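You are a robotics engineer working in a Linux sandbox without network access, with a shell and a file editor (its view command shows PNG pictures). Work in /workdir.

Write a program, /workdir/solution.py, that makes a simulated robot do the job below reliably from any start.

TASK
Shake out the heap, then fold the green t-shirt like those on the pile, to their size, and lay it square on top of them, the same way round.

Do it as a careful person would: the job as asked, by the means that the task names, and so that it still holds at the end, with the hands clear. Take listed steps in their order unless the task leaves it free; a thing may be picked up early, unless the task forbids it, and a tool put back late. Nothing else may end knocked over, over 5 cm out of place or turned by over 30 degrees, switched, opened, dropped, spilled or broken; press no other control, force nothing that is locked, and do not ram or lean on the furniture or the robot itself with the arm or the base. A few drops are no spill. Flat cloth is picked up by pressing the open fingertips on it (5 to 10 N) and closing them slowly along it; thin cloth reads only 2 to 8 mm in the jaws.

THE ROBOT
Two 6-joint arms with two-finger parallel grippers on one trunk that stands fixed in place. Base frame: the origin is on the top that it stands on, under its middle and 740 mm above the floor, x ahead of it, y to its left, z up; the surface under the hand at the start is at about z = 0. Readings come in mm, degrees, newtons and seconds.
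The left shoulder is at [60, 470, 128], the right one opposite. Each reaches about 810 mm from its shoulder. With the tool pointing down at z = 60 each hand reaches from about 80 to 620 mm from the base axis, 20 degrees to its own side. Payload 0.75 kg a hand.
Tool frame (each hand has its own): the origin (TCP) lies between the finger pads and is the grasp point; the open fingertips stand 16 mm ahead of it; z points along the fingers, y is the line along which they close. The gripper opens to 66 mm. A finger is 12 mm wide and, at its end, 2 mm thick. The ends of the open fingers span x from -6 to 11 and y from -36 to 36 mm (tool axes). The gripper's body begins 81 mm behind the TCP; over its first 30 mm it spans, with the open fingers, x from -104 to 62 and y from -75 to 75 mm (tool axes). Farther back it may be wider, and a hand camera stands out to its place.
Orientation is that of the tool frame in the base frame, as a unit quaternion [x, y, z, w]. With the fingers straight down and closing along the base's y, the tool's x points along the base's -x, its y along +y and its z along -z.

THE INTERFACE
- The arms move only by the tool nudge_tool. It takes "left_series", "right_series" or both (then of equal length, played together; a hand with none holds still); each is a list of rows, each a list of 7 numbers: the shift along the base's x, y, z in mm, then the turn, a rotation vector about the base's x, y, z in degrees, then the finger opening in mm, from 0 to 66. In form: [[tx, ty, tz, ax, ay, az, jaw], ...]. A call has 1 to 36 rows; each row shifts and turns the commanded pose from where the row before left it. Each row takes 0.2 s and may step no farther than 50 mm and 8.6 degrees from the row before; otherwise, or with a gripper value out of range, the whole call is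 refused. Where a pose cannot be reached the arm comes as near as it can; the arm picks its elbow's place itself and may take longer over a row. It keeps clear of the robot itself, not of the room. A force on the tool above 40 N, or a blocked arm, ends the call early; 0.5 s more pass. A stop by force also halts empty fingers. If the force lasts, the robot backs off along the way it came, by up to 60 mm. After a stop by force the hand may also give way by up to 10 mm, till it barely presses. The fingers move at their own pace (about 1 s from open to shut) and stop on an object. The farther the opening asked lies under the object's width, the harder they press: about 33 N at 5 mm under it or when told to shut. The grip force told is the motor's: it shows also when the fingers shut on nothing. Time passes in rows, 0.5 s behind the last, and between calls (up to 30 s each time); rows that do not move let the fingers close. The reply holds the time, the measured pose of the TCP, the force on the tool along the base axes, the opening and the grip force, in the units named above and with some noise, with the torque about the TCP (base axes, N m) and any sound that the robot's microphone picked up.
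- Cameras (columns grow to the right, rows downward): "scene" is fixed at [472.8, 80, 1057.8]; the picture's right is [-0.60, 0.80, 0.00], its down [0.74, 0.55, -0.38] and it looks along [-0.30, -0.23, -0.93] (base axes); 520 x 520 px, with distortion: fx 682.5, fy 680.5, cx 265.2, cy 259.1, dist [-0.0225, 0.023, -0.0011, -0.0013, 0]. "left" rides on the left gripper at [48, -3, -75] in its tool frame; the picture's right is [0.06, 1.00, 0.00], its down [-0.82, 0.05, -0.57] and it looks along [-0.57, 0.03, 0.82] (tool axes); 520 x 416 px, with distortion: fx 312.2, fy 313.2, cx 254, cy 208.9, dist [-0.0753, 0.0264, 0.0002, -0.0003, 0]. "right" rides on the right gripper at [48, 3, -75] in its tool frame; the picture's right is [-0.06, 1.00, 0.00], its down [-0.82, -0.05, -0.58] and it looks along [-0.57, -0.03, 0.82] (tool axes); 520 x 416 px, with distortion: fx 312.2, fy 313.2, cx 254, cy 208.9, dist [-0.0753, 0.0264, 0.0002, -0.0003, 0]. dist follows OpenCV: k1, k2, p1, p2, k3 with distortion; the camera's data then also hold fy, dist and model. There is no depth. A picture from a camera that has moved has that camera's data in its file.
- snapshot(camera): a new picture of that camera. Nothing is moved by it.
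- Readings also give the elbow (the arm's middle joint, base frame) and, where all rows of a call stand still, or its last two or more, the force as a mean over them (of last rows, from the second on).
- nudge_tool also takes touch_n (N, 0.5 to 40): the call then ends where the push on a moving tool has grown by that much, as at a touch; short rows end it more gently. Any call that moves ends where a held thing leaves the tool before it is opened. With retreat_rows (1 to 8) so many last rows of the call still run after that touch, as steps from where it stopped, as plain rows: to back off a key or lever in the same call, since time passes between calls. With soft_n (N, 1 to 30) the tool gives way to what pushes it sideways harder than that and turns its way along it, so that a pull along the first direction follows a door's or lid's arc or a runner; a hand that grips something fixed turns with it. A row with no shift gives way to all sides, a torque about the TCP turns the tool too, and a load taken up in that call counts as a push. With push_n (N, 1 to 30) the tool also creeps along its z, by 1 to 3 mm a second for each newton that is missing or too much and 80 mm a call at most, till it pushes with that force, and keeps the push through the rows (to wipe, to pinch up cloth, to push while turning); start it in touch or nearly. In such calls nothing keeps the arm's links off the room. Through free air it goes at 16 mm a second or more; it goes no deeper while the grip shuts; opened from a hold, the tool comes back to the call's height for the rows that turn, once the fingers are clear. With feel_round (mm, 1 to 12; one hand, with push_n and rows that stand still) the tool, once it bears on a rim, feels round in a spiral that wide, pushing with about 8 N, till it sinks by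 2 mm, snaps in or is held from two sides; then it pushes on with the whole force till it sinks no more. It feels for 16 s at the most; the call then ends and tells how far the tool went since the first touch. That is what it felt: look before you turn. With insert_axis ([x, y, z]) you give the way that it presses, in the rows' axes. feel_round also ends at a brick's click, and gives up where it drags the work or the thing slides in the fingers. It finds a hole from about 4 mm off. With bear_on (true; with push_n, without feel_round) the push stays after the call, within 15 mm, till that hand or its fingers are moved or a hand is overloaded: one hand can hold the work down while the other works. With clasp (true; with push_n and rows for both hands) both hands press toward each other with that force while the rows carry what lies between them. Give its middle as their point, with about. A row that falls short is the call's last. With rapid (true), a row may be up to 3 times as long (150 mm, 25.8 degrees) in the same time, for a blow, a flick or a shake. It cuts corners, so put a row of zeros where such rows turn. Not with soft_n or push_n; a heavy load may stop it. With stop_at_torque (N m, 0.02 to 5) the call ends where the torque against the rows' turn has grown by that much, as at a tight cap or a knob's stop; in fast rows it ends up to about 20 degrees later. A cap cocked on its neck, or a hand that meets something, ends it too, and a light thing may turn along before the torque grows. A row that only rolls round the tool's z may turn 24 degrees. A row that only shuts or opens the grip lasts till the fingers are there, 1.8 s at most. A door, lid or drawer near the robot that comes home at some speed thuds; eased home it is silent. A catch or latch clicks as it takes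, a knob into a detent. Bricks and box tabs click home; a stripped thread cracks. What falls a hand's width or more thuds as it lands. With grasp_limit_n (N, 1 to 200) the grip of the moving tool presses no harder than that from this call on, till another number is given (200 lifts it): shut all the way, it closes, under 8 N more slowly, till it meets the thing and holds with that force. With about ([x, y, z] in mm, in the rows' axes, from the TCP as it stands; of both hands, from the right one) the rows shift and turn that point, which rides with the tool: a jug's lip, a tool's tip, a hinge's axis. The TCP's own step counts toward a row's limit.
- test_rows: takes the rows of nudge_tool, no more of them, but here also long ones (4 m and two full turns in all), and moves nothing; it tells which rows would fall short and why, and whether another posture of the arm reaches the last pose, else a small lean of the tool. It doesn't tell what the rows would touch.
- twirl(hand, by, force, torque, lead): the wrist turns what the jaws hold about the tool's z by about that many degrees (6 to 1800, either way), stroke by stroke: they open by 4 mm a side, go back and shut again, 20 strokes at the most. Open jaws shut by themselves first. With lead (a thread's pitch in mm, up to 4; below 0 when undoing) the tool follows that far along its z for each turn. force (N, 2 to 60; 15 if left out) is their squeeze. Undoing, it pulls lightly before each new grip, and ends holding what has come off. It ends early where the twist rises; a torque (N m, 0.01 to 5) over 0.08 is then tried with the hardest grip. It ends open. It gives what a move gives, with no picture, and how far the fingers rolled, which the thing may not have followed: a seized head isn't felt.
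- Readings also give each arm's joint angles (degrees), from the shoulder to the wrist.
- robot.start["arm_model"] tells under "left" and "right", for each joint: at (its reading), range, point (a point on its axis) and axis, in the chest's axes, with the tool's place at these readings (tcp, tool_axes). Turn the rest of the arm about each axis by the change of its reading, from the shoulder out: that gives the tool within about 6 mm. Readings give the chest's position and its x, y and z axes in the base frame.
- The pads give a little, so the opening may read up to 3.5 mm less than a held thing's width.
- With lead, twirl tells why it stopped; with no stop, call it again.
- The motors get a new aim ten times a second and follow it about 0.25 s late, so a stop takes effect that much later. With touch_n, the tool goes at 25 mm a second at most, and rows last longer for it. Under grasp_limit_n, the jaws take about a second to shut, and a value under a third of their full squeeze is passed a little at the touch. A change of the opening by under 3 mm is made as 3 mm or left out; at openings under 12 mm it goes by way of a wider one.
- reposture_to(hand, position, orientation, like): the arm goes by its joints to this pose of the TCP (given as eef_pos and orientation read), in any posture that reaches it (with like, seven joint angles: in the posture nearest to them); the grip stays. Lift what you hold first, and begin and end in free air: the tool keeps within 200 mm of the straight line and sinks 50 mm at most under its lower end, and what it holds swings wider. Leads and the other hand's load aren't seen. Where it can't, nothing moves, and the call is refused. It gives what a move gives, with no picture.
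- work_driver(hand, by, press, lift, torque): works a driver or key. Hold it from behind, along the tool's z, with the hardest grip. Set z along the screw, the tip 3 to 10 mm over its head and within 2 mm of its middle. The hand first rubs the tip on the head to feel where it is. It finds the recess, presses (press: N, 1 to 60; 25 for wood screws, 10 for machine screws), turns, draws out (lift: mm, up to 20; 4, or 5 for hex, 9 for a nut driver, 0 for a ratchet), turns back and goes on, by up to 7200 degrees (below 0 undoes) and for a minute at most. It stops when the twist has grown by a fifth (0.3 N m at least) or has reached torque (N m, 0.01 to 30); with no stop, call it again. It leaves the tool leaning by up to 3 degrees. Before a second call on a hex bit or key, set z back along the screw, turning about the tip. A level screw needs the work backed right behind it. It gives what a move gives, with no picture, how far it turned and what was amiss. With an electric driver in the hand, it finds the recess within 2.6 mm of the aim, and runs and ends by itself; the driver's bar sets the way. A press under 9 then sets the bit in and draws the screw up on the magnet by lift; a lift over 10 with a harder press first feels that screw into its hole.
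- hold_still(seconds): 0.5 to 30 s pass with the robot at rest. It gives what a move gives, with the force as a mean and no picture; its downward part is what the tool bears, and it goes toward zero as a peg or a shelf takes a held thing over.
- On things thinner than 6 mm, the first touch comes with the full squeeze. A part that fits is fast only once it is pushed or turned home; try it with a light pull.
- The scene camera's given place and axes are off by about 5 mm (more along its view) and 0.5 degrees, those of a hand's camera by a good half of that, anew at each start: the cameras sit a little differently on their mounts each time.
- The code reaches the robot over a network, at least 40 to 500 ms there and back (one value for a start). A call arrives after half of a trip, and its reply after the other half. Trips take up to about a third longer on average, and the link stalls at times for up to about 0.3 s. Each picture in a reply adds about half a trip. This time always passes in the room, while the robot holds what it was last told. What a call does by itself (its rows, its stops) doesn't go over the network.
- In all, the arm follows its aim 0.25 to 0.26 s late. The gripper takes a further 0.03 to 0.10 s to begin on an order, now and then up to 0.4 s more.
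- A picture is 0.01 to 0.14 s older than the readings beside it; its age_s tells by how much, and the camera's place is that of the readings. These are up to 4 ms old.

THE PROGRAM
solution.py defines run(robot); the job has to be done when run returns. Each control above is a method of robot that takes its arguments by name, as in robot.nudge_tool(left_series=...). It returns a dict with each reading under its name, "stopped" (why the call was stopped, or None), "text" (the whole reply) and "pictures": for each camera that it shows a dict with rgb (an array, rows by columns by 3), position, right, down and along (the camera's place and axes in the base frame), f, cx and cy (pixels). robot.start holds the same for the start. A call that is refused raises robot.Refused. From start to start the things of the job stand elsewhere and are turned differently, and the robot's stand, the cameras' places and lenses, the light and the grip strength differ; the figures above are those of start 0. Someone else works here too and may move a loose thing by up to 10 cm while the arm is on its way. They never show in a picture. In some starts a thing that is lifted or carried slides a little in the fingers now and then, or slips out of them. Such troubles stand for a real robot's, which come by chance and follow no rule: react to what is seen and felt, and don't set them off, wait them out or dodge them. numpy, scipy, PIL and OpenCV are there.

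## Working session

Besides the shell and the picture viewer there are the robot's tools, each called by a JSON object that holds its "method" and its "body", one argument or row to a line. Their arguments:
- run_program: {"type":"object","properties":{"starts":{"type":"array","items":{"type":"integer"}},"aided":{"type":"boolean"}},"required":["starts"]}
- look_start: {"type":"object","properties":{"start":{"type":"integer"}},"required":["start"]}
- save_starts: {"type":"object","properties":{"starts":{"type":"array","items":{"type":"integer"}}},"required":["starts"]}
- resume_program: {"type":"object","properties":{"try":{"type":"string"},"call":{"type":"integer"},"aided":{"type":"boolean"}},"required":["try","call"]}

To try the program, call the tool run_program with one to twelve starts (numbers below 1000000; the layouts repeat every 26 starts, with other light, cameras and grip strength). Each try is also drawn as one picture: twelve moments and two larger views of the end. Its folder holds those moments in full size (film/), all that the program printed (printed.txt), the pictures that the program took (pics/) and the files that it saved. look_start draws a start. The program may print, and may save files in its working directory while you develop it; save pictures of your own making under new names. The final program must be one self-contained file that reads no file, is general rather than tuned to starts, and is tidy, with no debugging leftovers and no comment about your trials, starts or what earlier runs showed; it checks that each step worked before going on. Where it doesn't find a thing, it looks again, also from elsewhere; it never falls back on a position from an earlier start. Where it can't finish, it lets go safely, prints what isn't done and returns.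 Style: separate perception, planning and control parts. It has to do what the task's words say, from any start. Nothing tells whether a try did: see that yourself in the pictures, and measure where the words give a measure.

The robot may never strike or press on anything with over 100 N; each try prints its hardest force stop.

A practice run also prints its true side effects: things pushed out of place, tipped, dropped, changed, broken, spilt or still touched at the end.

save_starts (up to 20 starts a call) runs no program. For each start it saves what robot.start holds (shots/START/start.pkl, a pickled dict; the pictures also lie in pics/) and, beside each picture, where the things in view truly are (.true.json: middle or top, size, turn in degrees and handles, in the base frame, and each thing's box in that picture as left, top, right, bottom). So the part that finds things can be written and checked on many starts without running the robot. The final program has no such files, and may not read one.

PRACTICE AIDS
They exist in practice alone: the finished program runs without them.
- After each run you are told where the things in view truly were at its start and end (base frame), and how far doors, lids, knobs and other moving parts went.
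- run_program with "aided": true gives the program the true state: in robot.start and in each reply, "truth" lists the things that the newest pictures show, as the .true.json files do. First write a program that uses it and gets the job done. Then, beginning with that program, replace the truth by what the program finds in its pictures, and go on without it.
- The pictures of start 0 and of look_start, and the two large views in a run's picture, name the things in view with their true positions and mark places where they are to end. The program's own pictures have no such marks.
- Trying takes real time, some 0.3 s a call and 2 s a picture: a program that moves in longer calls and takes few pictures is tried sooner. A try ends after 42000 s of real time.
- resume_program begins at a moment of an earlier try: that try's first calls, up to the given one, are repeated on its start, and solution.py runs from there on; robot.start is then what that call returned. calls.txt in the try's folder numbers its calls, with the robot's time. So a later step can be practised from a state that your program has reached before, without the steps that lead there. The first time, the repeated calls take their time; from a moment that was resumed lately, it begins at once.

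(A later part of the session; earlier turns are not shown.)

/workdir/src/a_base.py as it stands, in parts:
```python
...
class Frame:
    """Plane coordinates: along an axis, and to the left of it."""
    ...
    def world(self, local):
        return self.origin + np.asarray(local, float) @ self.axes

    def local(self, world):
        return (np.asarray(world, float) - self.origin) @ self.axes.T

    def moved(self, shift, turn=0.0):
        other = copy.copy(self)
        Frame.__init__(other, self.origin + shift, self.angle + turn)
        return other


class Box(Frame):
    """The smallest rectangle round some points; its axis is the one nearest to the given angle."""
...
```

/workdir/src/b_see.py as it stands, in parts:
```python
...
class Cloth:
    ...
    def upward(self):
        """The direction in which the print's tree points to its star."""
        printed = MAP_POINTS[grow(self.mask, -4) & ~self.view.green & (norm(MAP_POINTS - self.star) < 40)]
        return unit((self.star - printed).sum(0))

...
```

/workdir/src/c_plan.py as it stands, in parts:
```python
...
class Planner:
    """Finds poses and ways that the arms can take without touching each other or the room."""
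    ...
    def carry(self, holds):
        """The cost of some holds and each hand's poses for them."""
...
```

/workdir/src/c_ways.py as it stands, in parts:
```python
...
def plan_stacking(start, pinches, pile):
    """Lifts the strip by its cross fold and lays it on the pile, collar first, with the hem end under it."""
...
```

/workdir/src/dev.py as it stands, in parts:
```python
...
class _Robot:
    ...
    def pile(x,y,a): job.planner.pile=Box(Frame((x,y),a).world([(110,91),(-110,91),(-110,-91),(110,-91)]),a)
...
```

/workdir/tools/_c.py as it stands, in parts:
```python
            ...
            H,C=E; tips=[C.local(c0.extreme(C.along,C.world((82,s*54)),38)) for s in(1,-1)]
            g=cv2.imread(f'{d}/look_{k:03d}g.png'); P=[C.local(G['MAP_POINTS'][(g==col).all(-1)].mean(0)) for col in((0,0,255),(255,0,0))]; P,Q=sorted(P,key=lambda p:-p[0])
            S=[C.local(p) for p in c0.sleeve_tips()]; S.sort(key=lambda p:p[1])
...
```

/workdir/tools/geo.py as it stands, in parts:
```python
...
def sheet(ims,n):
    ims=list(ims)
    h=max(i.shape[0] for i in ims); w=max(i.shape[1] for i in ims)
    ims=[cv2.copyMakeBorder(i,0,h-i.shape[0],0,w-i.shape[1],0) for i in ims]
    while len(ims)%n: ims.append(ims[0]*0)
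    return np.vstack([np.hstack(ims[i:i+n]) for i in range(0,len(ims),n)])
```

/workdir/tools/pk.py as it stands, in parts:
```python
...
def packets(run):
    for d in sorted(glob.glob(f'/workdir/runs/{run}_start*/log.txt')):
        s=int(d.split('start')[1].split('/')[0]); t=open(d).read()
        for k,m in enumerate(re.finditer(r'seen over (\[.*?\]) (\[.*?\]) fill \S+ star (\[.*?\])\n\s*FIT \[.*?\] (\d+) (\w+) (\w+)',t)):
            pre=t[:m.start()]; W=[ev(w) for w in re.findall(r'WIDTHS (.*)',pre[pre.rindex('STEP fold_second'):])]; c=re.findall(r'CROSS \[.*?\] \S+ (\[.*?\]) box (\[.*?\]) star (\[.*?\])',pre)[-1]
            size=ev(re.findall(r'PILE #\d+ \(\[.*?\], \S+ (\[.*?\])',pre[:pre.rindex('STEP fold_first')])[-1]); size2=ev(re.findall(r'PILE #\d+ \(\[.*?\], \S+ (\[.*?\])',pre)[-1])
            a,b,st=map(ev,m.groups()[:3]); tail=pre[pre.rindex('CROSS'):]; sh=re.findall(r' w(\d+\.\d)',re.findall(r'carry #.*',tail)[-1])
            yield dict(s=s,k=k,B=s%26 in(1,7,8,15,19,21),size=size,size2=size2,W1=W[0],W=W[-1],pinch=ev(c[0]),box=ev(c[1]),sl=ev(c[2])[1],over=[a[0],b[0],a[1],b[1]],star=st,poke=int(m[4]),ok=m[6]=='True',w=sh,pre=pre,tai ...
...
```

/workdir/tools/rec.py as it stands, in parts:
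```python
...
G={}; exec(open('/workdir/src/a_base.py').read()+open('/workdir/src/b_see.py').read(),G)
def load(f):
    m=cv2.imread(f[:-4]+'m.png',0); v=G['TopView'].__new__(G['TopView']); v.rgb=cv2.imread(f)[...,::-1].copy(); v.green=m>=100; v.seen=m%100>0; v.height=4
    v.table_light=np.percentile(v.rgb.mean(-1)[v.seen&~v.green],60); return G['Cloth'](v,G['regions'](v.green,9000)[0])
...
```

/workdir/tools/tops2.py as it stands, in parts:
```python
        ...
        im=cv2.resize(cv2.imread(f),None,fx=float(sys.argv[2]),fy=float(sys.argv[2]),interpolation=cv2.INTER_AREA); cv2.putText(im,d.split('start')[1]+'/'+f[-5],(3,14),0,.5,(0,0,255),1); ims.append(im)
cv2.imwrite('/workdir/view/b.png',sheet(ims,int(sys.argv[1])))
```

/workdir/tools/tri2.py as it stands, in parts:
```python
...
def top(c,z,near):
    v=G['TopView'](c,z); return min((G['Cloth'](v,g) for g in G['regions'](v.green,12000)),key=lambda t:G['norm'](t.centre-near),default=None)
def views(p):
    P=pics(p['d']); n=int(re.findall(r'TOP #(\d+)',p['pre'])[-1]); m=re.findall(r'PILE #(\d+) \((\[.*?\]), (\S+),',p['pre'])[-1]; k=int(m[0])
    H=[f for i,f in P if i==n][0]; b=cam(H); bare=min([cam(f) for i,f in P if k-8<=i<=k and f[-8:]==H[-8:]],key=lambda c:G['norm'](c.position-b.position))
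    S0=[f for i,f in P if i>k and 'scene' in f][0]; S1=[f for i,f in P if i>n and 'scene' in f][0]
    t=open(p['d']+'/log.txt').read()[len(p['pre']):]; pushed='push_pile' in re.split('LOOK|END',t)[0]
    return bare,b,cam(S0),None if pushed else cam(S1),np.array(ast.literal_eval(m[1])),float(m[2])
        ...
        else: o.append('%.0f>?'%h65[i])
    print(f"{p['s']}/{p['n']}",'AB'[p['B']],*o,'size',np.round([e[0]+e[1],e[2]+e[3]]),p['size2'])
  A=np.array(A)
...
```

```bash
cd /workdir/tools; export OMP_NUM_THREADS=1; cat > fit2.py <<'E'
"""fit2.py runs: features of all packets; montage sorted by skew"""
import sys,re,ast,cv2,pickle,numpy as np
from rec import G
from pk import packets
from tri2 import views,top
from geo import sheet
norm=G['norm']; R=[]
for p in [p for r in sys.argv[1:] for p in packets(r)]:
    h0,h1,s0,s1,c,a=views(p); b0=top(h0,38,c); box=G['Box'](b0.outline,a); t=top(h1,65,c)
    m=re.findall(r'PILE close (\[.*?\]) (\S+)',p['pre'])[-1]; P=G['Frame'](ast.literal_eval(m[1]),float(m[2]))
    foot=norm(P.world(box.local(t.outline))-(60,-470 if p['B'] else 470)).min()
    def axis(t):
        Q=G['MAP_POINTS'][t.print]; return G['heading'](t.star-Q.mean(0))
    ob=G['Box'](t.outline,box.angle); L=box.local(t.outline)
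    f=dict(id=f"{p['s']}/{p['n']}",lay=p['s']%26,up=G['wrap'](G['heading'](t.upward())-box.angle),ax=G['wrap'](axis(t)-box.angle),ax0=G['wrap'](axis(b0)-box.angle),bx=ob.angle-box.angle,L=ob.size[0]-box.size[0],W=ob.size[1]-box.size[1],fill=100*G['area'](t.mask)/ob.size.prod(),foot=foot,ok=p['ok'])
    R.append((f,p['d']+f"/top_{p['n']}.png",t,box,b0))
R.sort(key=lambda r:abs(r[0]['ax']-r[0]['ax0'])); ims=[]
for f,im,*_ in R:
    print(*[f'{k} {v:.0f}' if isinstance(v,float) else v for k,v in f.items()])
    im=cv2.resize(cv2.imread(im),None,fx=.7,fy=.7,interpolation=cv2.INTER_AREA); cv2.putText(im,f['id']+(' ok' if f['ok'] else ' NO'),(3,14),0,.5,(0,0,255),1); ims.append(im)
cv2.imwrite('/workdir/view/b.png',sheet(ims,9))
E
python fit2.py 035 036
```

```text
Traceback (most recent call last):
  File "/workdir/tools/fit2.py", line 10, in <module>
    m=re.findall(r'PILE close (\[.*?\]) (\S+)',p['pre'])[-1]; P=G['Frame'](ast.literal_eval(m[1]),float(m[2]))
                                                                                                        ~^^^
IndexError: tuple index out of range
```

View /workdir/view/b.png

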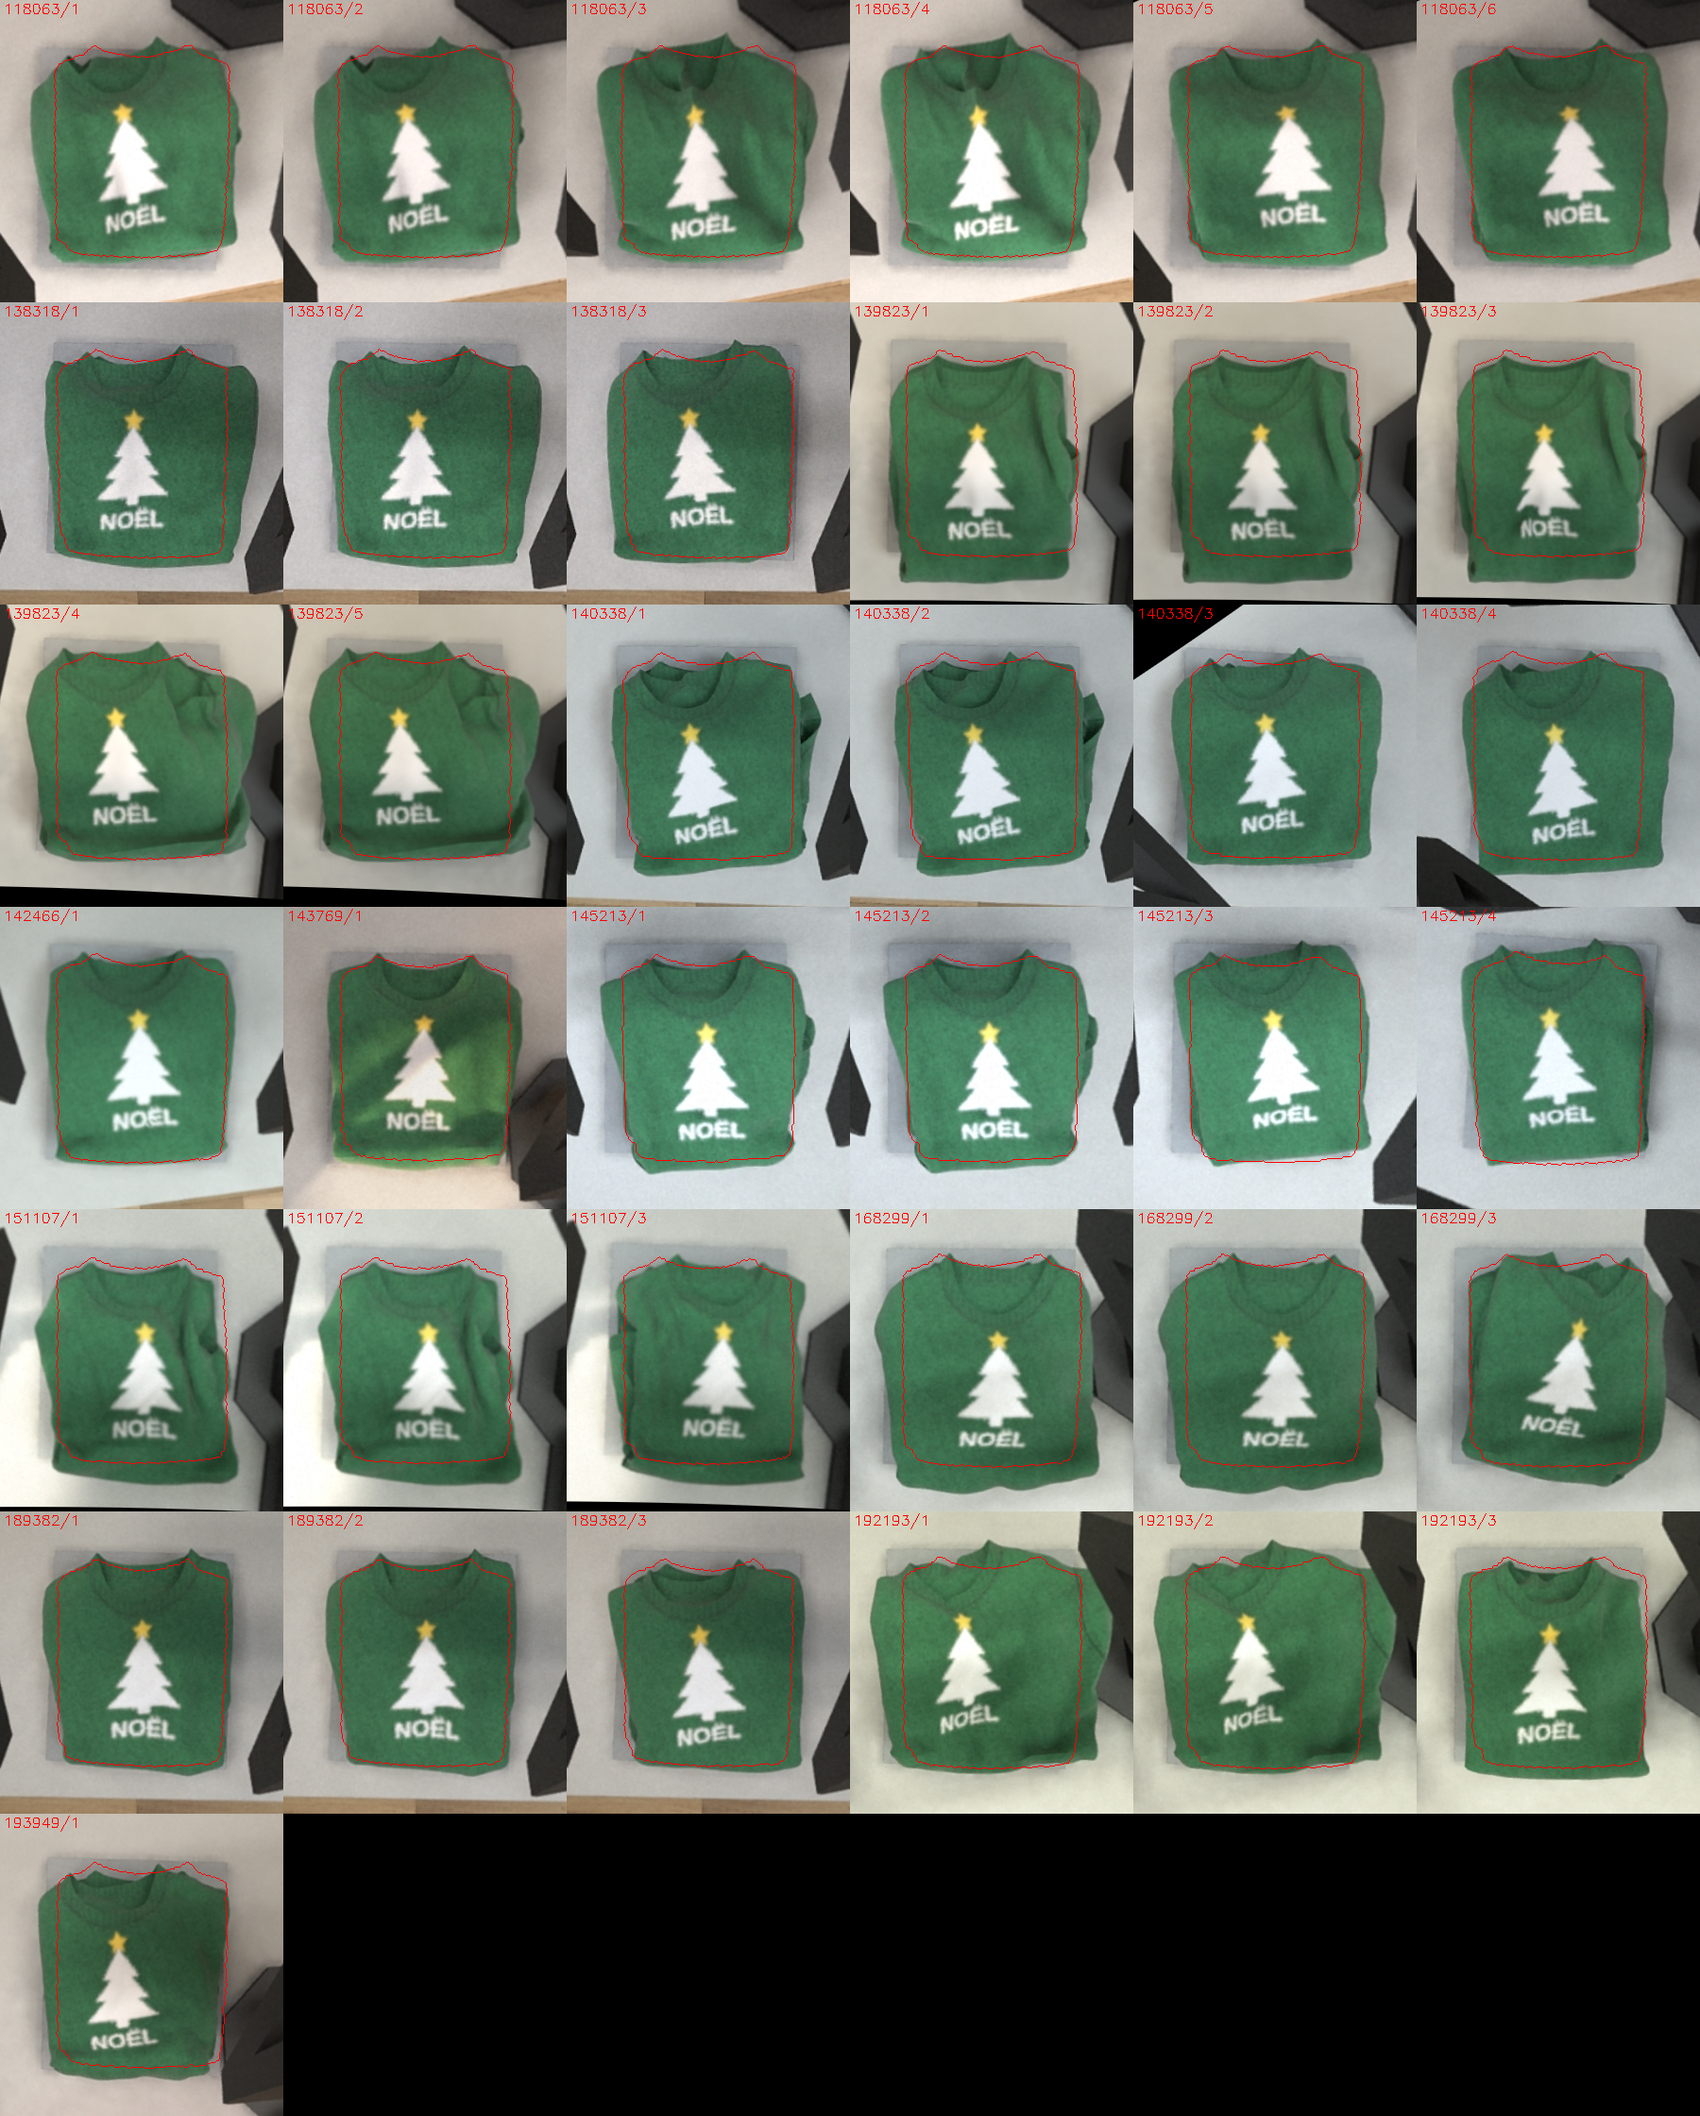

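```bash
cd /workdir/tools; export OMP_NUM_THREADS=1; sed -i "s/literal_eval(m\[1\]),float(m\[2\])/literal_eval(m[0]),float(m[1])/" fit2.py; python fit2.py 035 036
```

```text
139823/1 21 up 2 ax 1 ax0 1 bx -0 L 18 W 16 fill 89 foot 145 False
42522/1 12 up 3 ax 1 ax0 0 bx 3 L -5 W 25 fill 86 foot 227 True
54905/1 19 up -1 ax -1 ax0 -2 bx -4 L 8 W 15 fill 88 foot 144 True
192193/3 1 up 1 ax -0 ax0 0 bx 2 L 8 W 9 fill 91 foot 136 True
61953/1 21 up 7 ax 2 ax0 1 bx 2 L 17 W 23 fill 90 foot 119 True
73057/1 23 up 2 ax 0 ax0 -1 bx 2 L 5 W 18 fill 89 foot 151 True
151107/1 21 up 1 ax -0 ax0 1 bx 5 L 23 W 18 fill 85 foot 138 True
138318/1 24 up -1 ax -2 ax0 -0 bx 3 L 8 W 43 fill 86 foot 246 False
168299/1 1 up 2 ax -2 ax0 -0 bx 4 L 25 W 34 fill 88 foot 121 False
145213/1 3 up 1 ax 3 ax0 1 bx 6 L 6 W 37 fill 82 foot 217 False
189382/1 24 up 2 ax 1 ax0 -1 bx -2 L 16 W 18 fill 86 foot 244 True
70872/1 22 up -1 ax -2 ax0 -0 bx 2 L -1 W 16 fill 86 foot 268 True
53056/1 16 up 6 ax 3 ax0 1 bx 7 L -9 W 21 fill 86 foot 215 True
237/1 3 up 6 ax 4 ax0 1 bx 4 L -3 W 19 fill 89 foot 221 True
71290/1 24 up 3 ax 2 ax0 -1 bx 2 L 5 W 15 fill 89 foot 245 True
143769/1 15 up -1 ax -3 ax0 0 bx -2 L 7 W 24 fill 87 foot 131 True
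15557/1 9 up 2 ax 3 ax0 -1 bx 3 L -4 W 28 fill 86 foot 194 True
192193/1 1 up 7 ax 4 ax0 -0 bx 9 L 18 W 47 fill 85 foot 111 False
142466/1 12 up 4 ax 3 ax0 -1 bx 1 L -0 W 16 fill 91 foot 224 True
91381/1 17 up 6 ax 4 ax0 0 bx 5 L 3 W 33 fill 84 foot 171 True
139823/4 21 up 5 ax 5 ax0 0 bx 4 L 7 W 58 fill 85 foot 124 False
140338/3 16 up 6 ax 5 ax0 -0 bx 2 L 10 W 40 fill 85 foot 225 True
118063/3 23 up 10 ax 4 ax0 -0 bx 8 L 12 W 38 fill 84 foot 163 False
193949/1 15 up 7 ax 4 ax0 -1 bx 0 L 5 W 18 fill 86 foot 144 True
118063/5 23 up 10 ax 5 ax0 -0 bx 6 L 13 W 35 fill 87 foot 148 False
151107/3 21 up -3 ax -5 ax0 1 bx -1 L 19 W 23 fill 88 foot 134 True
27437/1 7 up -5 ax -6 ax0 0 bx -0 L 3 W 14 fill 88 foot 153 True
189382/3 24 up 7 ax 6 ax0 -1 bx 2 L 3 W 24 fill 85 foot 253 True
140338/1 16 up 8 ax 7 ax0 0 bx 5 L 6 W 38 fill 84 foot 232 False
145213/3 3 up 9 ax 8 ax0 1 bx 7 L 4 W 15 fill 91 foot 206 True
118063/1 23 up 10 ax 7 ax0 -0 bx 4 L 6 W 32 fill 85 foot 153 True
138318/3 24 up 8 ax 7 ax0 -0 bx 1 L 10 W 12 fill 90 foot 245 True
168299/3 1 up -11 ax -13 ax0 -0 bx -2 L 16 W 21 fill 87 foot 120 True
59808/1 8 up -10 ax -12 ax0 1 bx -3 L 16 W 30 fill 86 foot 171 True
```

```bash
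cd /workdir/tools; export OMP_NUM_THREADS=1; cat > _e.py <<'E'
from pk import packets
for p in [p for r in('035','036') for p in packets(r)]:
    if (p['s'],p['n']) in((168299,3),(59808,1),(192193,3)): print(p['s'],p['pre'][p['pre'].rindex('PILE close'):].split('\n')[0]); print('\n'.join(l[:215] for l in p['tail'].split('\n') if l.split()[:1] in(['carry'],['!'],['shut'],['offset'],['let_go'],['plan']) ))
E
python _e.py | sed 's/ t[0-9.]* w[0-9]* / /'
```

```text
59808 PILE close [28, -199] 6.7 true None
  plan cost 23952.9 cpu 2.1 ('l', [196, 108, 169, 0, -44], [-57, -277, -158, 48, 60]) ('r', [303, 114, 19, 0, 33], [-71, -157, 112, -12, 10])
  plan cost 177.0 cpu 2.4 ('l', [303, 114, -176, 0, 44], [-71, -157, -113, -48, 43]) ('r', [196, 108, 4, 0, 22], [-57, -277, 97, -24, 46])
  plan cost 23952.9 cpu 2.1 ('l', [196, 108, 169, 0, -44], [-57, -277, -158, 48, 60]) ('r', [303, 114, 19, 0, 33], [-71, -157, 112, -12, 10])
  plan cost 177.0 cpu 2.4 ('l', [303, 114, -176, 0, 44], [-71, -157, -113, -48, 43]) ('r', [196, 108, 4, 0, 22], [-57, -277, 97, -24, 46])
  offset #71 [328, 116] [20, 3] exp [8, 3] agree 0.42 
  offset #73 [171, 106] [5, 6] exp [-1, 4] agree 0.84 
  shut #76 | l [300,111,13] c[300,112,11,-176,0,44] F[6,-3,12] w7.2/22 | r [192,104,8] c[188,101,12,4,0,22] F[-2,-9,8] w6.7/18
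carry #77 | l [133,-131,307] c[132,-134,326,-83,-24,57] F[-1,7,-4] w6.2 | r [147,-249,315] c[146,-254,321,67,-36,-1] F[0,4,2] w6.0
carry #78 | l [131,-137,307] c[131,-137,316,-83,-36,57] F[0,-2,2] w6.2 | r [146,-256,295] c[145,-259,299,67,-48,-1] F[0,2,2] w6.0
carry #79 | l [130,-135,289] c[132,-134,306,-83,-36,57] F[1,-5,2] w6.2 | r [146,-254,293] c[145,-256,297,67,-48,-1] F[0,0,1] w6.0
carry #80 | l [131,-133,286] c[133,-132,314,-83,-36,57] F[0,1,-3] w6.2 | r [146,-254,292] c[144,-256,297,67,-48,-1] F[1,0,0] w6.0
carry #81 | l [131,-133,288] c[132,-134,313,-83,-36,57] F[-1,4,-3] w6.2 | r [144,-252,279] c[143,-255,286,67,-54,4] F[-1,5,2] w6.0
carry #82 | l [132,-135,283] c[130,-134,298,-83,-36,57] F[1,-3,2] w6.2 | r [142,-255,268] c[141,-257,274,67,-60,10] F[-1,4,2] w6.0
carry #83 | l [131,-134,272] c[127,-134,287,-83,-36,57] F[0,-4,2] w6.2 | r [142,-255,267] c[142,-256,274,67,-60,10] F[-2,4,1] w6.0
carry #84 | l [124,-135,266] c[120,-134,279,-83,-40,57] F[2,-2,3] w6.2 | r [139,-255,263] c[137,-256,266,67,-60,10] F[0,1,2] w6.0
carry #85 | l [118,-134,260] c[114,-134,270,-83,-44,57] F[1,-2,3] w6.2 | r [133,-254,253] c[130,-256,256,67,-60,10] F[0,1,2] w6.0
carry #86 | l [113,-135,249] c[109,-136,258,-83,-48,57] F[1,-2,2] w6.2 | r [127,-256,243] c[125,-258,247,67,-60,10] F[0,1,3] w6.0
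carry #87 | l [106,-137,240] c[103,-137,249,-83,-52,57] F[2,-1,3] w6.2 | r [120,-256,233] c[119,-258,239,67,-60,13] F[-2,5,0] w6.0
carry #88 | l [99,-138,232] c[96,-138,242,-83,-56,57] F[0,-1,3] w6.2 | r [114,-257,228] c[114,-259,235,67,-60,17] F[-2,4,1] w6.0
carry #89 | l [94,-138,225] c[91,-138,234,-83,-60,57] F[0,-2,1] w6.2 | r [108,-259,220] c[107,-260,226,67,-60,21] F[-2,4,0] w6.0
carry #90 | l [75,-139,208] c[74,-140,217,-83,-60,57] F[1,-1,3] w6.2 | r [91,-260,203] c[90,-261,209,74,-60,22] F[-3,5,1] w6.0
carry #91 | l [61,-143,190] c[60,-143,198,-83,-60,57] F[0,-2,2] w6.2 | r [75,-262,186] c[75,-263,191,82,-60,23] F[-2,3,1] w6.0
carry #92 | l [22,-144,148] c[26,-147,162,-98,-60,56] F[-2,6,1] w6.2 | r [42,-265,150] c[41,-267,154,97,-60,35] F[-4,3,0] w6.0
carry #93 | l [27,-146,152] c[31,-149,168,-98,-60,56] F[-2,5,0] w6.2 | r [41,-265,149] c[40,-268,153,97,-60,35] F[-4,3,-1] w6.0
carry #94 | l [-2,-150,119] c[-4,-153,132,-98,-60,45] F[-1,6,1] w6.2 | r [8,-272,111] c[4,-273,115,97,-48,46] F[0,2,1] w6.0
carry #95 | l [-8,-151,118] c[-11,-153,129,-98,-60,45] F[0,1,2] w6.2 | r [7,-272,109] c[2,-271,114,97,-48,46] F[3,1,1] w6.0
carry #96 | l [-35,-153,88] c[-39,-155,101,-98,-48,34] F[0,8,1] w6.2 | r [-19,-273,86] c[-28,-273,91,97,-36,46] F[4,0,0] w6.0
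carry #97 | l [-55,-156,81] c[-60,-158,91,-98,-48,34] F[0,3,3] w6.2 | r [-45,-276,72] c[-51,-275,78,97,-24,46] F[0,0,0] w6.0
let_go #99 | l [-76,-142,132] c[-72,-145,164,-113,-60,43] F[0,1,-3] w18.2 | r [-51,-290,142] c[-58,-290,151,97,-24,46] F[1,2,-4] w18.0
168299 PILE close [80, -243] -9.7 true None
  plan cost inf cpu 0.0
  plan cost 2876.1 cpu 2.3 ('l', [277, 170, 1, 0, -22], [8, -177, 65, 12, -45]) ('r', [175, 168, 46, 0, 22], [-12, -291, 125, 48, 39])
  plan cost inf cpu 0.0
  plan cost 2876.1 cpu 2.3 ('l', [277, 170, 1, 0, -22], [8, -177, 65, 12, -45]) ('r', [175, 168, 46, 0, 22], [-12, -291, 125, 48, 39])
  offset #463 [302, 170] [-17, 2] exp [-19, 0] agree 0.99 
  offset #464 [150, 167] [-25, 21] exp [-23, 18] agree 1.00 
  shut #468 | l [295,166,7] c[291,164,12,1,0,-22] F[2,-1,9] w6.6/26 | r [206,149,4] c[197,146,12,46,0,22] F[-2,-12,8] w6.6/21
carry #469 | l [212,-211,299] c[210,-211,320,80,-36,-57] F[-2,9,-4] w6.2 | r [196,-322,316] c[190,-326,318,125,12,39] F[3,2,2] w6.2
carry #470 | l [212,-214,287] c[207,-211,313,80,-36,-57] F[2,-10,3] w6.2 | r [188,-325,293] c[184,-330,292,125,12,39] F[3,3,2] w6.2
carry #471 | l [209,-213,284] c[204,-208,319,80,-36,-57] F[4,-14,3] w6.2 | r [188,-326,290] c[185,-331,289,125,12,39] F[1,4,1] w6.2
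carry #472 | l [208,-211,287] c[204,-207,328,80,-36,-57] F[-1,-3,-4] w6.2 | r [189,-326,290] c[186,-330,290,125,12,39] F[1,3,3] w6.2
carry #473 | l [201,-209,289] c[202,-207,316,80,-30,-57] F[-1,3,-4] w6.2 | r [189,-325,278] c[185,-329,278,125,12,39] F[2,3,3] w6.2
carry #474 | l [206,-210,288] c[209,-208,307,80,-30,-57] F[0,-5,2] w6.2 | r [189,-325,278] c[184,-329,278,125,12,39] F[3,3,3] w6.2
carry #475 | l [208,-210,284] c[211,-210,299,80,-30,-57] F[0,-5,2] w6.2 | r [189,-325,278] c[182,-330,278,125,12,39] F[4,2,3] w6.2
carry #476 | l [206,-212,269] c[209,-210,282,80,-24,-57] F[-1,-1,1] w6.2 | r [184,-326,265] c[180,-330,266,125,12,39] F[4,2,3] w6.2
carry #477 | l [202,-209,253] c[204,-208,273,80,-20,-57] F[0,-7,2] w6.2 | r [182,-325,259] c[177,-327,258,125,16,39] F[1,2,2] w6.2
carry #478 | l [201,-208,256] c[203,-208,280,80,-20,-57] F[-3,6,-4] w6.2 | r [182,-324,257] c[177,-327,256,125,16,39] F[1,2,2] w6.2
carry #479 | l [196,-209,255] c[198,-209,275,80,-16,-57] F[-4,9,-4] w6.2 | r [176,-323,249] c[171,-326,248,125,20,39] F[1,2,2] w6.2
carry #480 | l [191,-209,248] c[193,-208,264,80,-12,-57] F[0,-1,0] w6.2 | r [170,-323,242] c[166,-325,241,125,24,39] F[1,2,2] w6.2
carry #481 | l [191,-208,222] c[186,-206,251,80,-12,-57] F[2,-12,2] w6.2 | r [164,-322,233] c[161,-323,232,125,28,39] F[2,2,1] w6.2
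carry #482 | l [185,-207,227] c[180,-206,264,80,-12,-57] F[0,-2,-4] w6.2 | r [164,-322,232] c[161,-323,233,125,28,39] F[1,1,2] w6.2
carry #483 | l [184,-206,233] c[179,-206,271,80,-12,-57] F[1,-1,-4] w6.2 | r [164,-322,232] c[161,-322,234,125,28,39] F[-1,0,0] w6.2
carry #484 | l [179,-207,229] c[172,-205,263,80,-12,-57] F[4,-12,0] w6.2 | r [159,-320,228] c[155,-321,227,125,32,39] F[1,1,2] w6.2
carry #485 | l [169,-204,220] c[164,-202,253,80,-12,-57] F[3,-13,0] w6.2 | r [150,-319,218] c[147,-320,216,125,36,39] F[1,1,2] w5.9
carry #486 | l [156,-200,203] c[150,-200,235,80,-6,-57] F[3,-13,0] w6.2 | r [136,-316,199] c[132,-318,198,125,42,39] F[1,1,2] w5.9
carry #487 | l [136,-198,187] c[133,-199,217,80,0,-57] F[1,-9,-2] w6.2 | r [117,-313,180] c[115,-316,181,125,48,39] F[1,1,2] w5.9
carry #488 | l [106,-192,161] c[102,-194,178,80,12,-57] F[0,-5,1] w6.2 | r [87,-308,146] c[83,-310,148,125,48,39] F[5,4,1] w5.9
carry #489 | l [105,-193,154] c[101,-195,166,80,12,-57] F[0,-3,2] w6.2 | r [86,-308,146] c[82,-311,148,125,48,39] F[5,3,-1] w5.9
carry #490 | l [106,-194,150] c[101,-195,160,80,12,-57] F[0,-2,2] w6.2 | r [86,-308,146] c[81,-311,149,125,48,39] F[5,3,-1] w5.9
carry #491 | l [70,-184,106] c[65,-189,120,80,12,-46] F[-1,6,0] w6.2 | r [53,-304,111] c[46,-305,110,125,48,39] F[2,2,2] w5.9
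carry #492 | l [71,-187,108] c[65,-193,124,80,12,-46] F[-1,8,-1] w6.2 | r [50,-302,107] c[43,-303,107,125,48,39] F[2,0,3] w5.9
carry #493 | l [43,-185,90] c[36,-189,102,80,12,-46] F[-1,-2,2] w6.2 | r [21,-297,84] c[16,-298,83,125,48,39] F[2,1,3] w5.5
carry #494 | l [43,-183,84] c[35,-186,97,80,12,-46] F[0,-4,3] w6.2 | r [21,-297,83] c[18,-298,83,125,48,39] F[0,1,2] w5.5
carry #495 | l [22,-177,73] c[15,-182,85,65,12,-45] F[-1,6,2] w6.2 | r [4,-292,70] c[-1,-295,70,125,48,39] F[2,0,3] w5.5
let_go #497 | l [4,-160,125] c[1,-165,158,65,24,-45] F[0,-1,-3] w18.0 | r [-10,-308,139] c[-10,-306,143,125,60,39] F[-2,0,-4] w17.4
192193 PILE close [88, -242] -10.5 true None
  plan cost inf cpu 0.0
  plan cost 100.1 cpu 2.4 ('l', [319, 102, 0, 0, -33], [5, -167, 64, 12, -45]) ('r', [213, 102, 0, 0, 11], [-16, -285, 94, 48, 12])
  plan cost inf cpu 0.0
  plan cost 100.1 cpu 2.4 ('l', [319, 102, 0, 0, -33], [5, -167, 64, 12, -45]) ('r', [213, 102, 0, 0, 11], [-16, -285, 94, 48, 12])
  offset #410 [344, 102] [-1, 8] exp [2, 2] agree 1.00 
  offset #411 [188, 102] [-6, 14] exp [-6, 14] agree 0.91 
  shut #414 | l [320,95,8] c[324,95,12,0,0,-33] F[-1,3,9] w6.5/24 | r [218,90,5] c[218,88,13,0,0,11] F[0,1,9] w6.2/22
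carry #415 | l [204,-208,305] c[207,-205,321,79,-36,-57] F[-1,10,-4] w5.9 | r [187,-320,318] c[185,-323,319,79,36,35] F[2,3,3] w5.9
carry #416 | l [205,-205,294] c[209,-202,310,79,-24,-57] F[-3,9,-4] w5.9 | r [182,-322,292] c[182,-326,292,79,36,35] F[4,2,3] w5.9
carry #417 | l [206,-207,273] c[209,-202,298,79,-24,-57] F[1,-10,2] w5.9 | r [183,-323,278] c[182,-326,279,79,36,35] F[2,1,2] w5.9
carry #418 | l [205,-206,274] c[208,-199,306,79,-24,-57] F[2,-10,0] w5.9 | r [183,-323,278] c[182,-325,279,79,36,35] F[3,0,2] w5.9
carry #419 | l [205,-204,275] c[207,-197,313,79,-24,-57] F[0,-4,-3] w5.9 | r [183,-323,278] c[182,-325,280,79,36,35] F[3,1,1] w5.9
carry #420 | l [205,-203,273] c[206,-198,304,79,-24,-57] F[3,-15,2] w5.9 | r [182,-322,268] c[180,-324,269,79,36,35] F[3,1,2] w5.9
carry #421 | l [205,-203,271] c[204,-199,300,79,-24,-57] F[4,-12,2] w5.9 | r [181,-322,266] c[179,-324,267,79,36,35] F[3,1,3] w5.9
carry #422 | l [199,-203,266] c[197,-199,289,79,-20,-57] F[3,-10,2] w5.9 | r [176,-322,258] c[174,-323,259,79,36,35] F[4,1,2] w5.9
carry #423 | l [198,-204,255] c[197,-199,283,79,-20,-57] F[3,-12,2] w5.9 | r [176,-322,258] c[175,-323,259,79,36,35] F[3,0,2] w5.9
carry #424 | l [197,-203,257] c[197,-199,289,79,-20,-57] F[0,0,-3] w5.9 | r [175,-321,258] c[175,-322,259,79,36,35] F[0,-1,0] w5.9
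carry #425 | l [188,-202,264] c[193,-199,285,79,-16,-57] F[-2,6,-5] w5.9 | r [173,-320,252] c[172,-322,252,79,36,35] F[4,0,2] w5.9
carry #426 | l [192,-203,260] c[198,-199,273,79,-16,-57] F[0,-5,3] w5.9 | r [171,-320,250] c[169,-322,250,79,36,35] F[3,1,3] w5.9
carry #427 | l [193,-203,250] c[199,-199,266,79,-16,-57] F[1,-7,2] w5.9 | r [170,-320,249] c[170,-323,250,79,36,35] F[4,2,2] w5.9
carry #428 | l [189,-201,245] c[194,-197,261,79,-12,-57] F[1,-6,1] w5.9 | r [166,-320,243] c[166,-322,243,79,36,35] F[2,2,2] w5.9
carry #429 | l [181,-200,238] c[187,-197,253,79,-8,-57] F[0,-5,1] w5.9 | r [161,-319,235] c[160,-320,234,79,36,35] F[3,1,3] w5.9
carry #430 | l [175,-199,229] c[180,-196,243,79,-4,-57] F[1,-5,1] w5.9 | r [153,-317,226] c[152,-318,226,79,36,35] F[2,0,2] w5.9
carry #431 | l [168,-197,221] c[173,-194,234,79,0,-57] F[1,-4,2] w5.9 | r [146,-315,217] c[145,-317,218,79,36,35] F[1,-1,2] w5.9
carry #432 | l [156,-194,204] c[156,-192,216,79,6,-57] F[1,-5,3] w5.9 | r [130,-313,201] c[129,-315,201,79,42,35] F[2,2,2] w5.9
carry #433 | l [138,-192,185] c[137,-190,198,79,12,-57] F[1,-5,1] w5.9 | r [114,-310,184] c[114,-312,184,79,48,35] F[1,-1,2] w5.9
carry #434 | l [102,-186,137] c[101,-184,162,79,12,-57] F[1,-11,-1] w5.9 | r [81,-304,146] c[81,-306,147,79,48,35] F[2,0,1] w5.9
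carry #435 | l [102,-183,145] c[102,-183,175,79,12,-57] F[0,-3,-3] w5.9 | r [79,-304,146] c[80,-305,148,79,48,35] F[2,2,0] w5.9
carry #436 | l [102,-185,153] c[103,-186,179,79,12,-57] F[0,1,-3] w5.9 | r [80,-303,146] c[82,-304,149,79,48,35] F[-2,-2,-1] w5.9
carry #437 | l [69,-180,130] c[69,-180,138,79,24,-57] F[0,-2,2] w5.9 | r [49,-297,111] c[48,-298,112,79,60,24] F[2,-1,2] w5.9
carry #438 | l [67,-178,112] c[67,-179,119,79,24,-57] F[1,0,2] w5.9 | r [45,-296,109] c[44,-298,109,79,60,24] F[4,0,0] w5.9
carry #439 | l [40,-171,82] c[39,-175,93,79,24,-46] F[0,7,0] w5.9 | r [15,-295,83] c[17,-293,85,79,60,13] F[-1,-2,2] w5.9
carry #440 | l [40,-173,85] c[39,-178,98,79,24,-46] F[0,9,0] w5.9 | r [17,-292,83] c[19,-290,86,79,60,13] F[-1,-4,0] w5.9
carry #441 | l [24,-172,75] c[18,-175,86,64,12,-45] F[-1,9,1] w5.9 | r [-1,-289,71] c[1,-286,74,94,48,12] F[1,-1,-2] w5.9
let_go #443 | l [1,-155,128] c[5,-157,159,64,24,-45] F[0,0,-3] w18.0 | r [-11,-298,144] c[-8,-298,147,94,60,1] F[-2,-3,-1] w17.7
```

```bash
cd /workdir/tools; export OMP_NUM_THREADS=1; cat > _e.py <<'E'
import re
from pk import packets
for p in [p for r in('035','036') for p in packets(r)]:
    c=min(float(x) for x in re.findall(r'plan cost (\S+)',p['tail'])[-2:])
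    if p['B'] or c>150: print(p['s'],p['n'],p['s']%26,c,re.findall(r'PLAN_HANG \((\[.*?\])',p['pre'])[-1],re.findall(r'CROSS (\[.*?\] \S+)',p['pre'])[-1],re.findall(r'PILE close (\[.*?\] \S+)',p['pre'])[-2:],re.findall(r'offset #\d+ \[.*?\] (\[.*?\])',p['tail']),p['over'])
E
python _e.py
```

```text
237 1 3 433.8 [145, -95] [236, -104] 93.8 ['[336, 305] -171.9', '[341, 269] -179.7'] ['[6, -12]', '[3, -4]'] [0, 2, 22, -2]
27437 1 7 47.0 [186, 95] [264, 97] 90.9 ['[203, -256] -6.1', '[199, -255] -5.5'] ['[-3, 10]', '[-2, 2]'] [-7, 11, 8, 6]
42522 1 12 419.7 [146, -95] [229, -109] 90.6 ['[344, 256] 172.5', '[341, 256] 172.7'] ['[9, 9]', '[2, 2]'] [5, -7, 10, 15]
53056 1 16 416.5 [145, -95] [224, -103] 93.4 ['[321, 290] -164.5', '[328, 252] -175.2'] ['[14, -5]', '[3, -10]'] [2, -4, 22, 0]
54905 1 19 439.5 [184, 99] [269, 108] 88.3 ['[136, -243] -1.3', '[137, -242] -1.2'] ['[2, 8]', '[20, -3]'] [-4, 14, 14, 12]
59808 1 8 177.0 [184, 95] [257, 112] 93.7 ['[27, -199] 6.7', '[28, -199] 6.7'] ['[20, 3]', '[5, 6]'] [-8, 20, 24, 16]
61953 1 21 234.3 [185, 95] [278, 101] 88.3 ['[38, -239] 8.1', '[28, -249] 8.0'] ['[-14, -2]', '[1, -12]'] [-2, 19, 10, 15]
139823 1 21 159.3 [184, 95] [257, 110] 90.0 ['[41, -234] 8.5', '[40, -234] 8.6'] ['[-8, 24]', '[11, 9]'] [-8, 26, 17, 0]
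139823 4 21 527.3 [184, 95] [252, 122] 86.1 ['[40, -234] 8.6', '[38, -233] 9.2'] ['[-8, 21]', '[7, 15]'] [9, 0, 30, 29]
143769 1 15 49.0 [185, 95] [274, 98] 94.8 ['[167, -261] -4.3', '[168, -261] -4.2'] ['[2, 4]', '[8, -2]'] [0, 8, 12, 11]
151107 1 21 156.6 [184, 95] [247, 96] 93.1 ['[38, -240] 8.4', '[40, -241] 8.5'] ['[-14, -3]', '[3, -18]'] [-8, 21, 21, 10]
151107 3 21 153.3 [184, 95] [258, 94] 90.3 ['[40, -241] 8.5', '[37, -240] 8.8'] ['[-14, -9]', '[4, -16]'] [0, 20, 13, 10]
168299 1 1 1486.4 [181, 95] [252, 126] 90.6 ['[81, -245] -10.2', '[80, -244] -9.7'] ['[-23, -3]', '[-25, 18]'] [-2, 27, 27, 17]
168299 3 1 2876.1 [180, 95] [232, 169] 91.1 ['[80, -244] -9.7', '[80, -243] -9.7'] ['[-17, 2]', '[-25, 21]'] [0, 18, 7, 17]
192193 1 1 89.4 [180, 95] [251, 88] 98.1 ['[89, -242] -10.2', '[88, -242] -10.3'] ['[-1, 9]', '[-10, 8]'] [15, 4, 33, 23]
192193 3 1 100.1 [180, 95] [269, 102] 90.0 ['[88, -242] -10.3', '[88, -242] -10.5'] ['[-1, 8]', '[-6, 14]'] [-2, 11, 12, -1]
193949 1 15 57.5 [184, 95] [256, 109] 90.0 ['[166, -256] -5.8', '[166, -257] -4.8'] ['[-6, 15]', '[4, 0]'] [-5, 10, 18, 0]
```

```bash
cd /workdir/tools; export OMP_NUM_THREADS=1; cat > _c.py <<'E'
import sys,glob,pickle,numpy as np
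exec(''.join(open(f).read() for f in sorted(glob.glob('/workdir/src/[abcd]_*.py'))))
P=Planner(pickle.load(open('/workdir/shots/1/start.pkl','rb')))
L={1:(80,-243,-10),8:(28,-199,6.7),21:(39,-238,8.5),19:(136,-243,-1),15:(167,-261,-4),12:(341,256,172.7),16:(328,252,-175),23:(278,294,171)}
for l in map(int,sys.argv[1:]):
    x,y,a=L[l]; P.pile=pile=Box(Frame((x,y),a).world([(110,91),(-110,91),(-110,-91),(110,-91)]),a); s=np.sign(y); o=f'{l}\n'
    aim=pile.moved(np.array((10,4))+3*pile.along,-2.5*s)
    for Y in (85,110,135):
        o+=str(Y)+' '+' '.join('%6.0f'%min(P.carry(h)[0] for h in plan_stacking(Frame((X,-s*Y),90),np.array([53,-49]),aim)) for X in ((240,260,280,300) if s<0 else (210,230,250,270)))+'\n'
    print(o,end='',flush=True)
E
(timeout 560 python _c.py 1 8 21 12 > /tmp/o1 &  timeout 560 python _c.py 19 15 16 23 > /tmp/o2; wait); cat /tmp/o1 /tmp/o2
```

```text
1
85     96     95     96    102
110    458    103    105    118
135   1478   1476    473    471
8
85    185    181    181    180
110    552    180    183    182
135   1546   1545    524    521
21
85    195    161    163    171
110    557    162    165    170
135   1538   1537    528    526
12
85     54     49     46     45
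110     56    423     51     52
135   1776   2335   1445   1445
19
85     65     63     65     66
110    436     67     68     74
135   1459   1456    440    439
15
85     50     49     51     54
110    425     55     57     69
135   1448   1446    436    436
16
85     50     46     43     42
110     52    418     48     48
135   1539   1556   1439   1439
23
85     69     67     64     63
110     73    441     76     76
135   1813   1823   1465   1464
```

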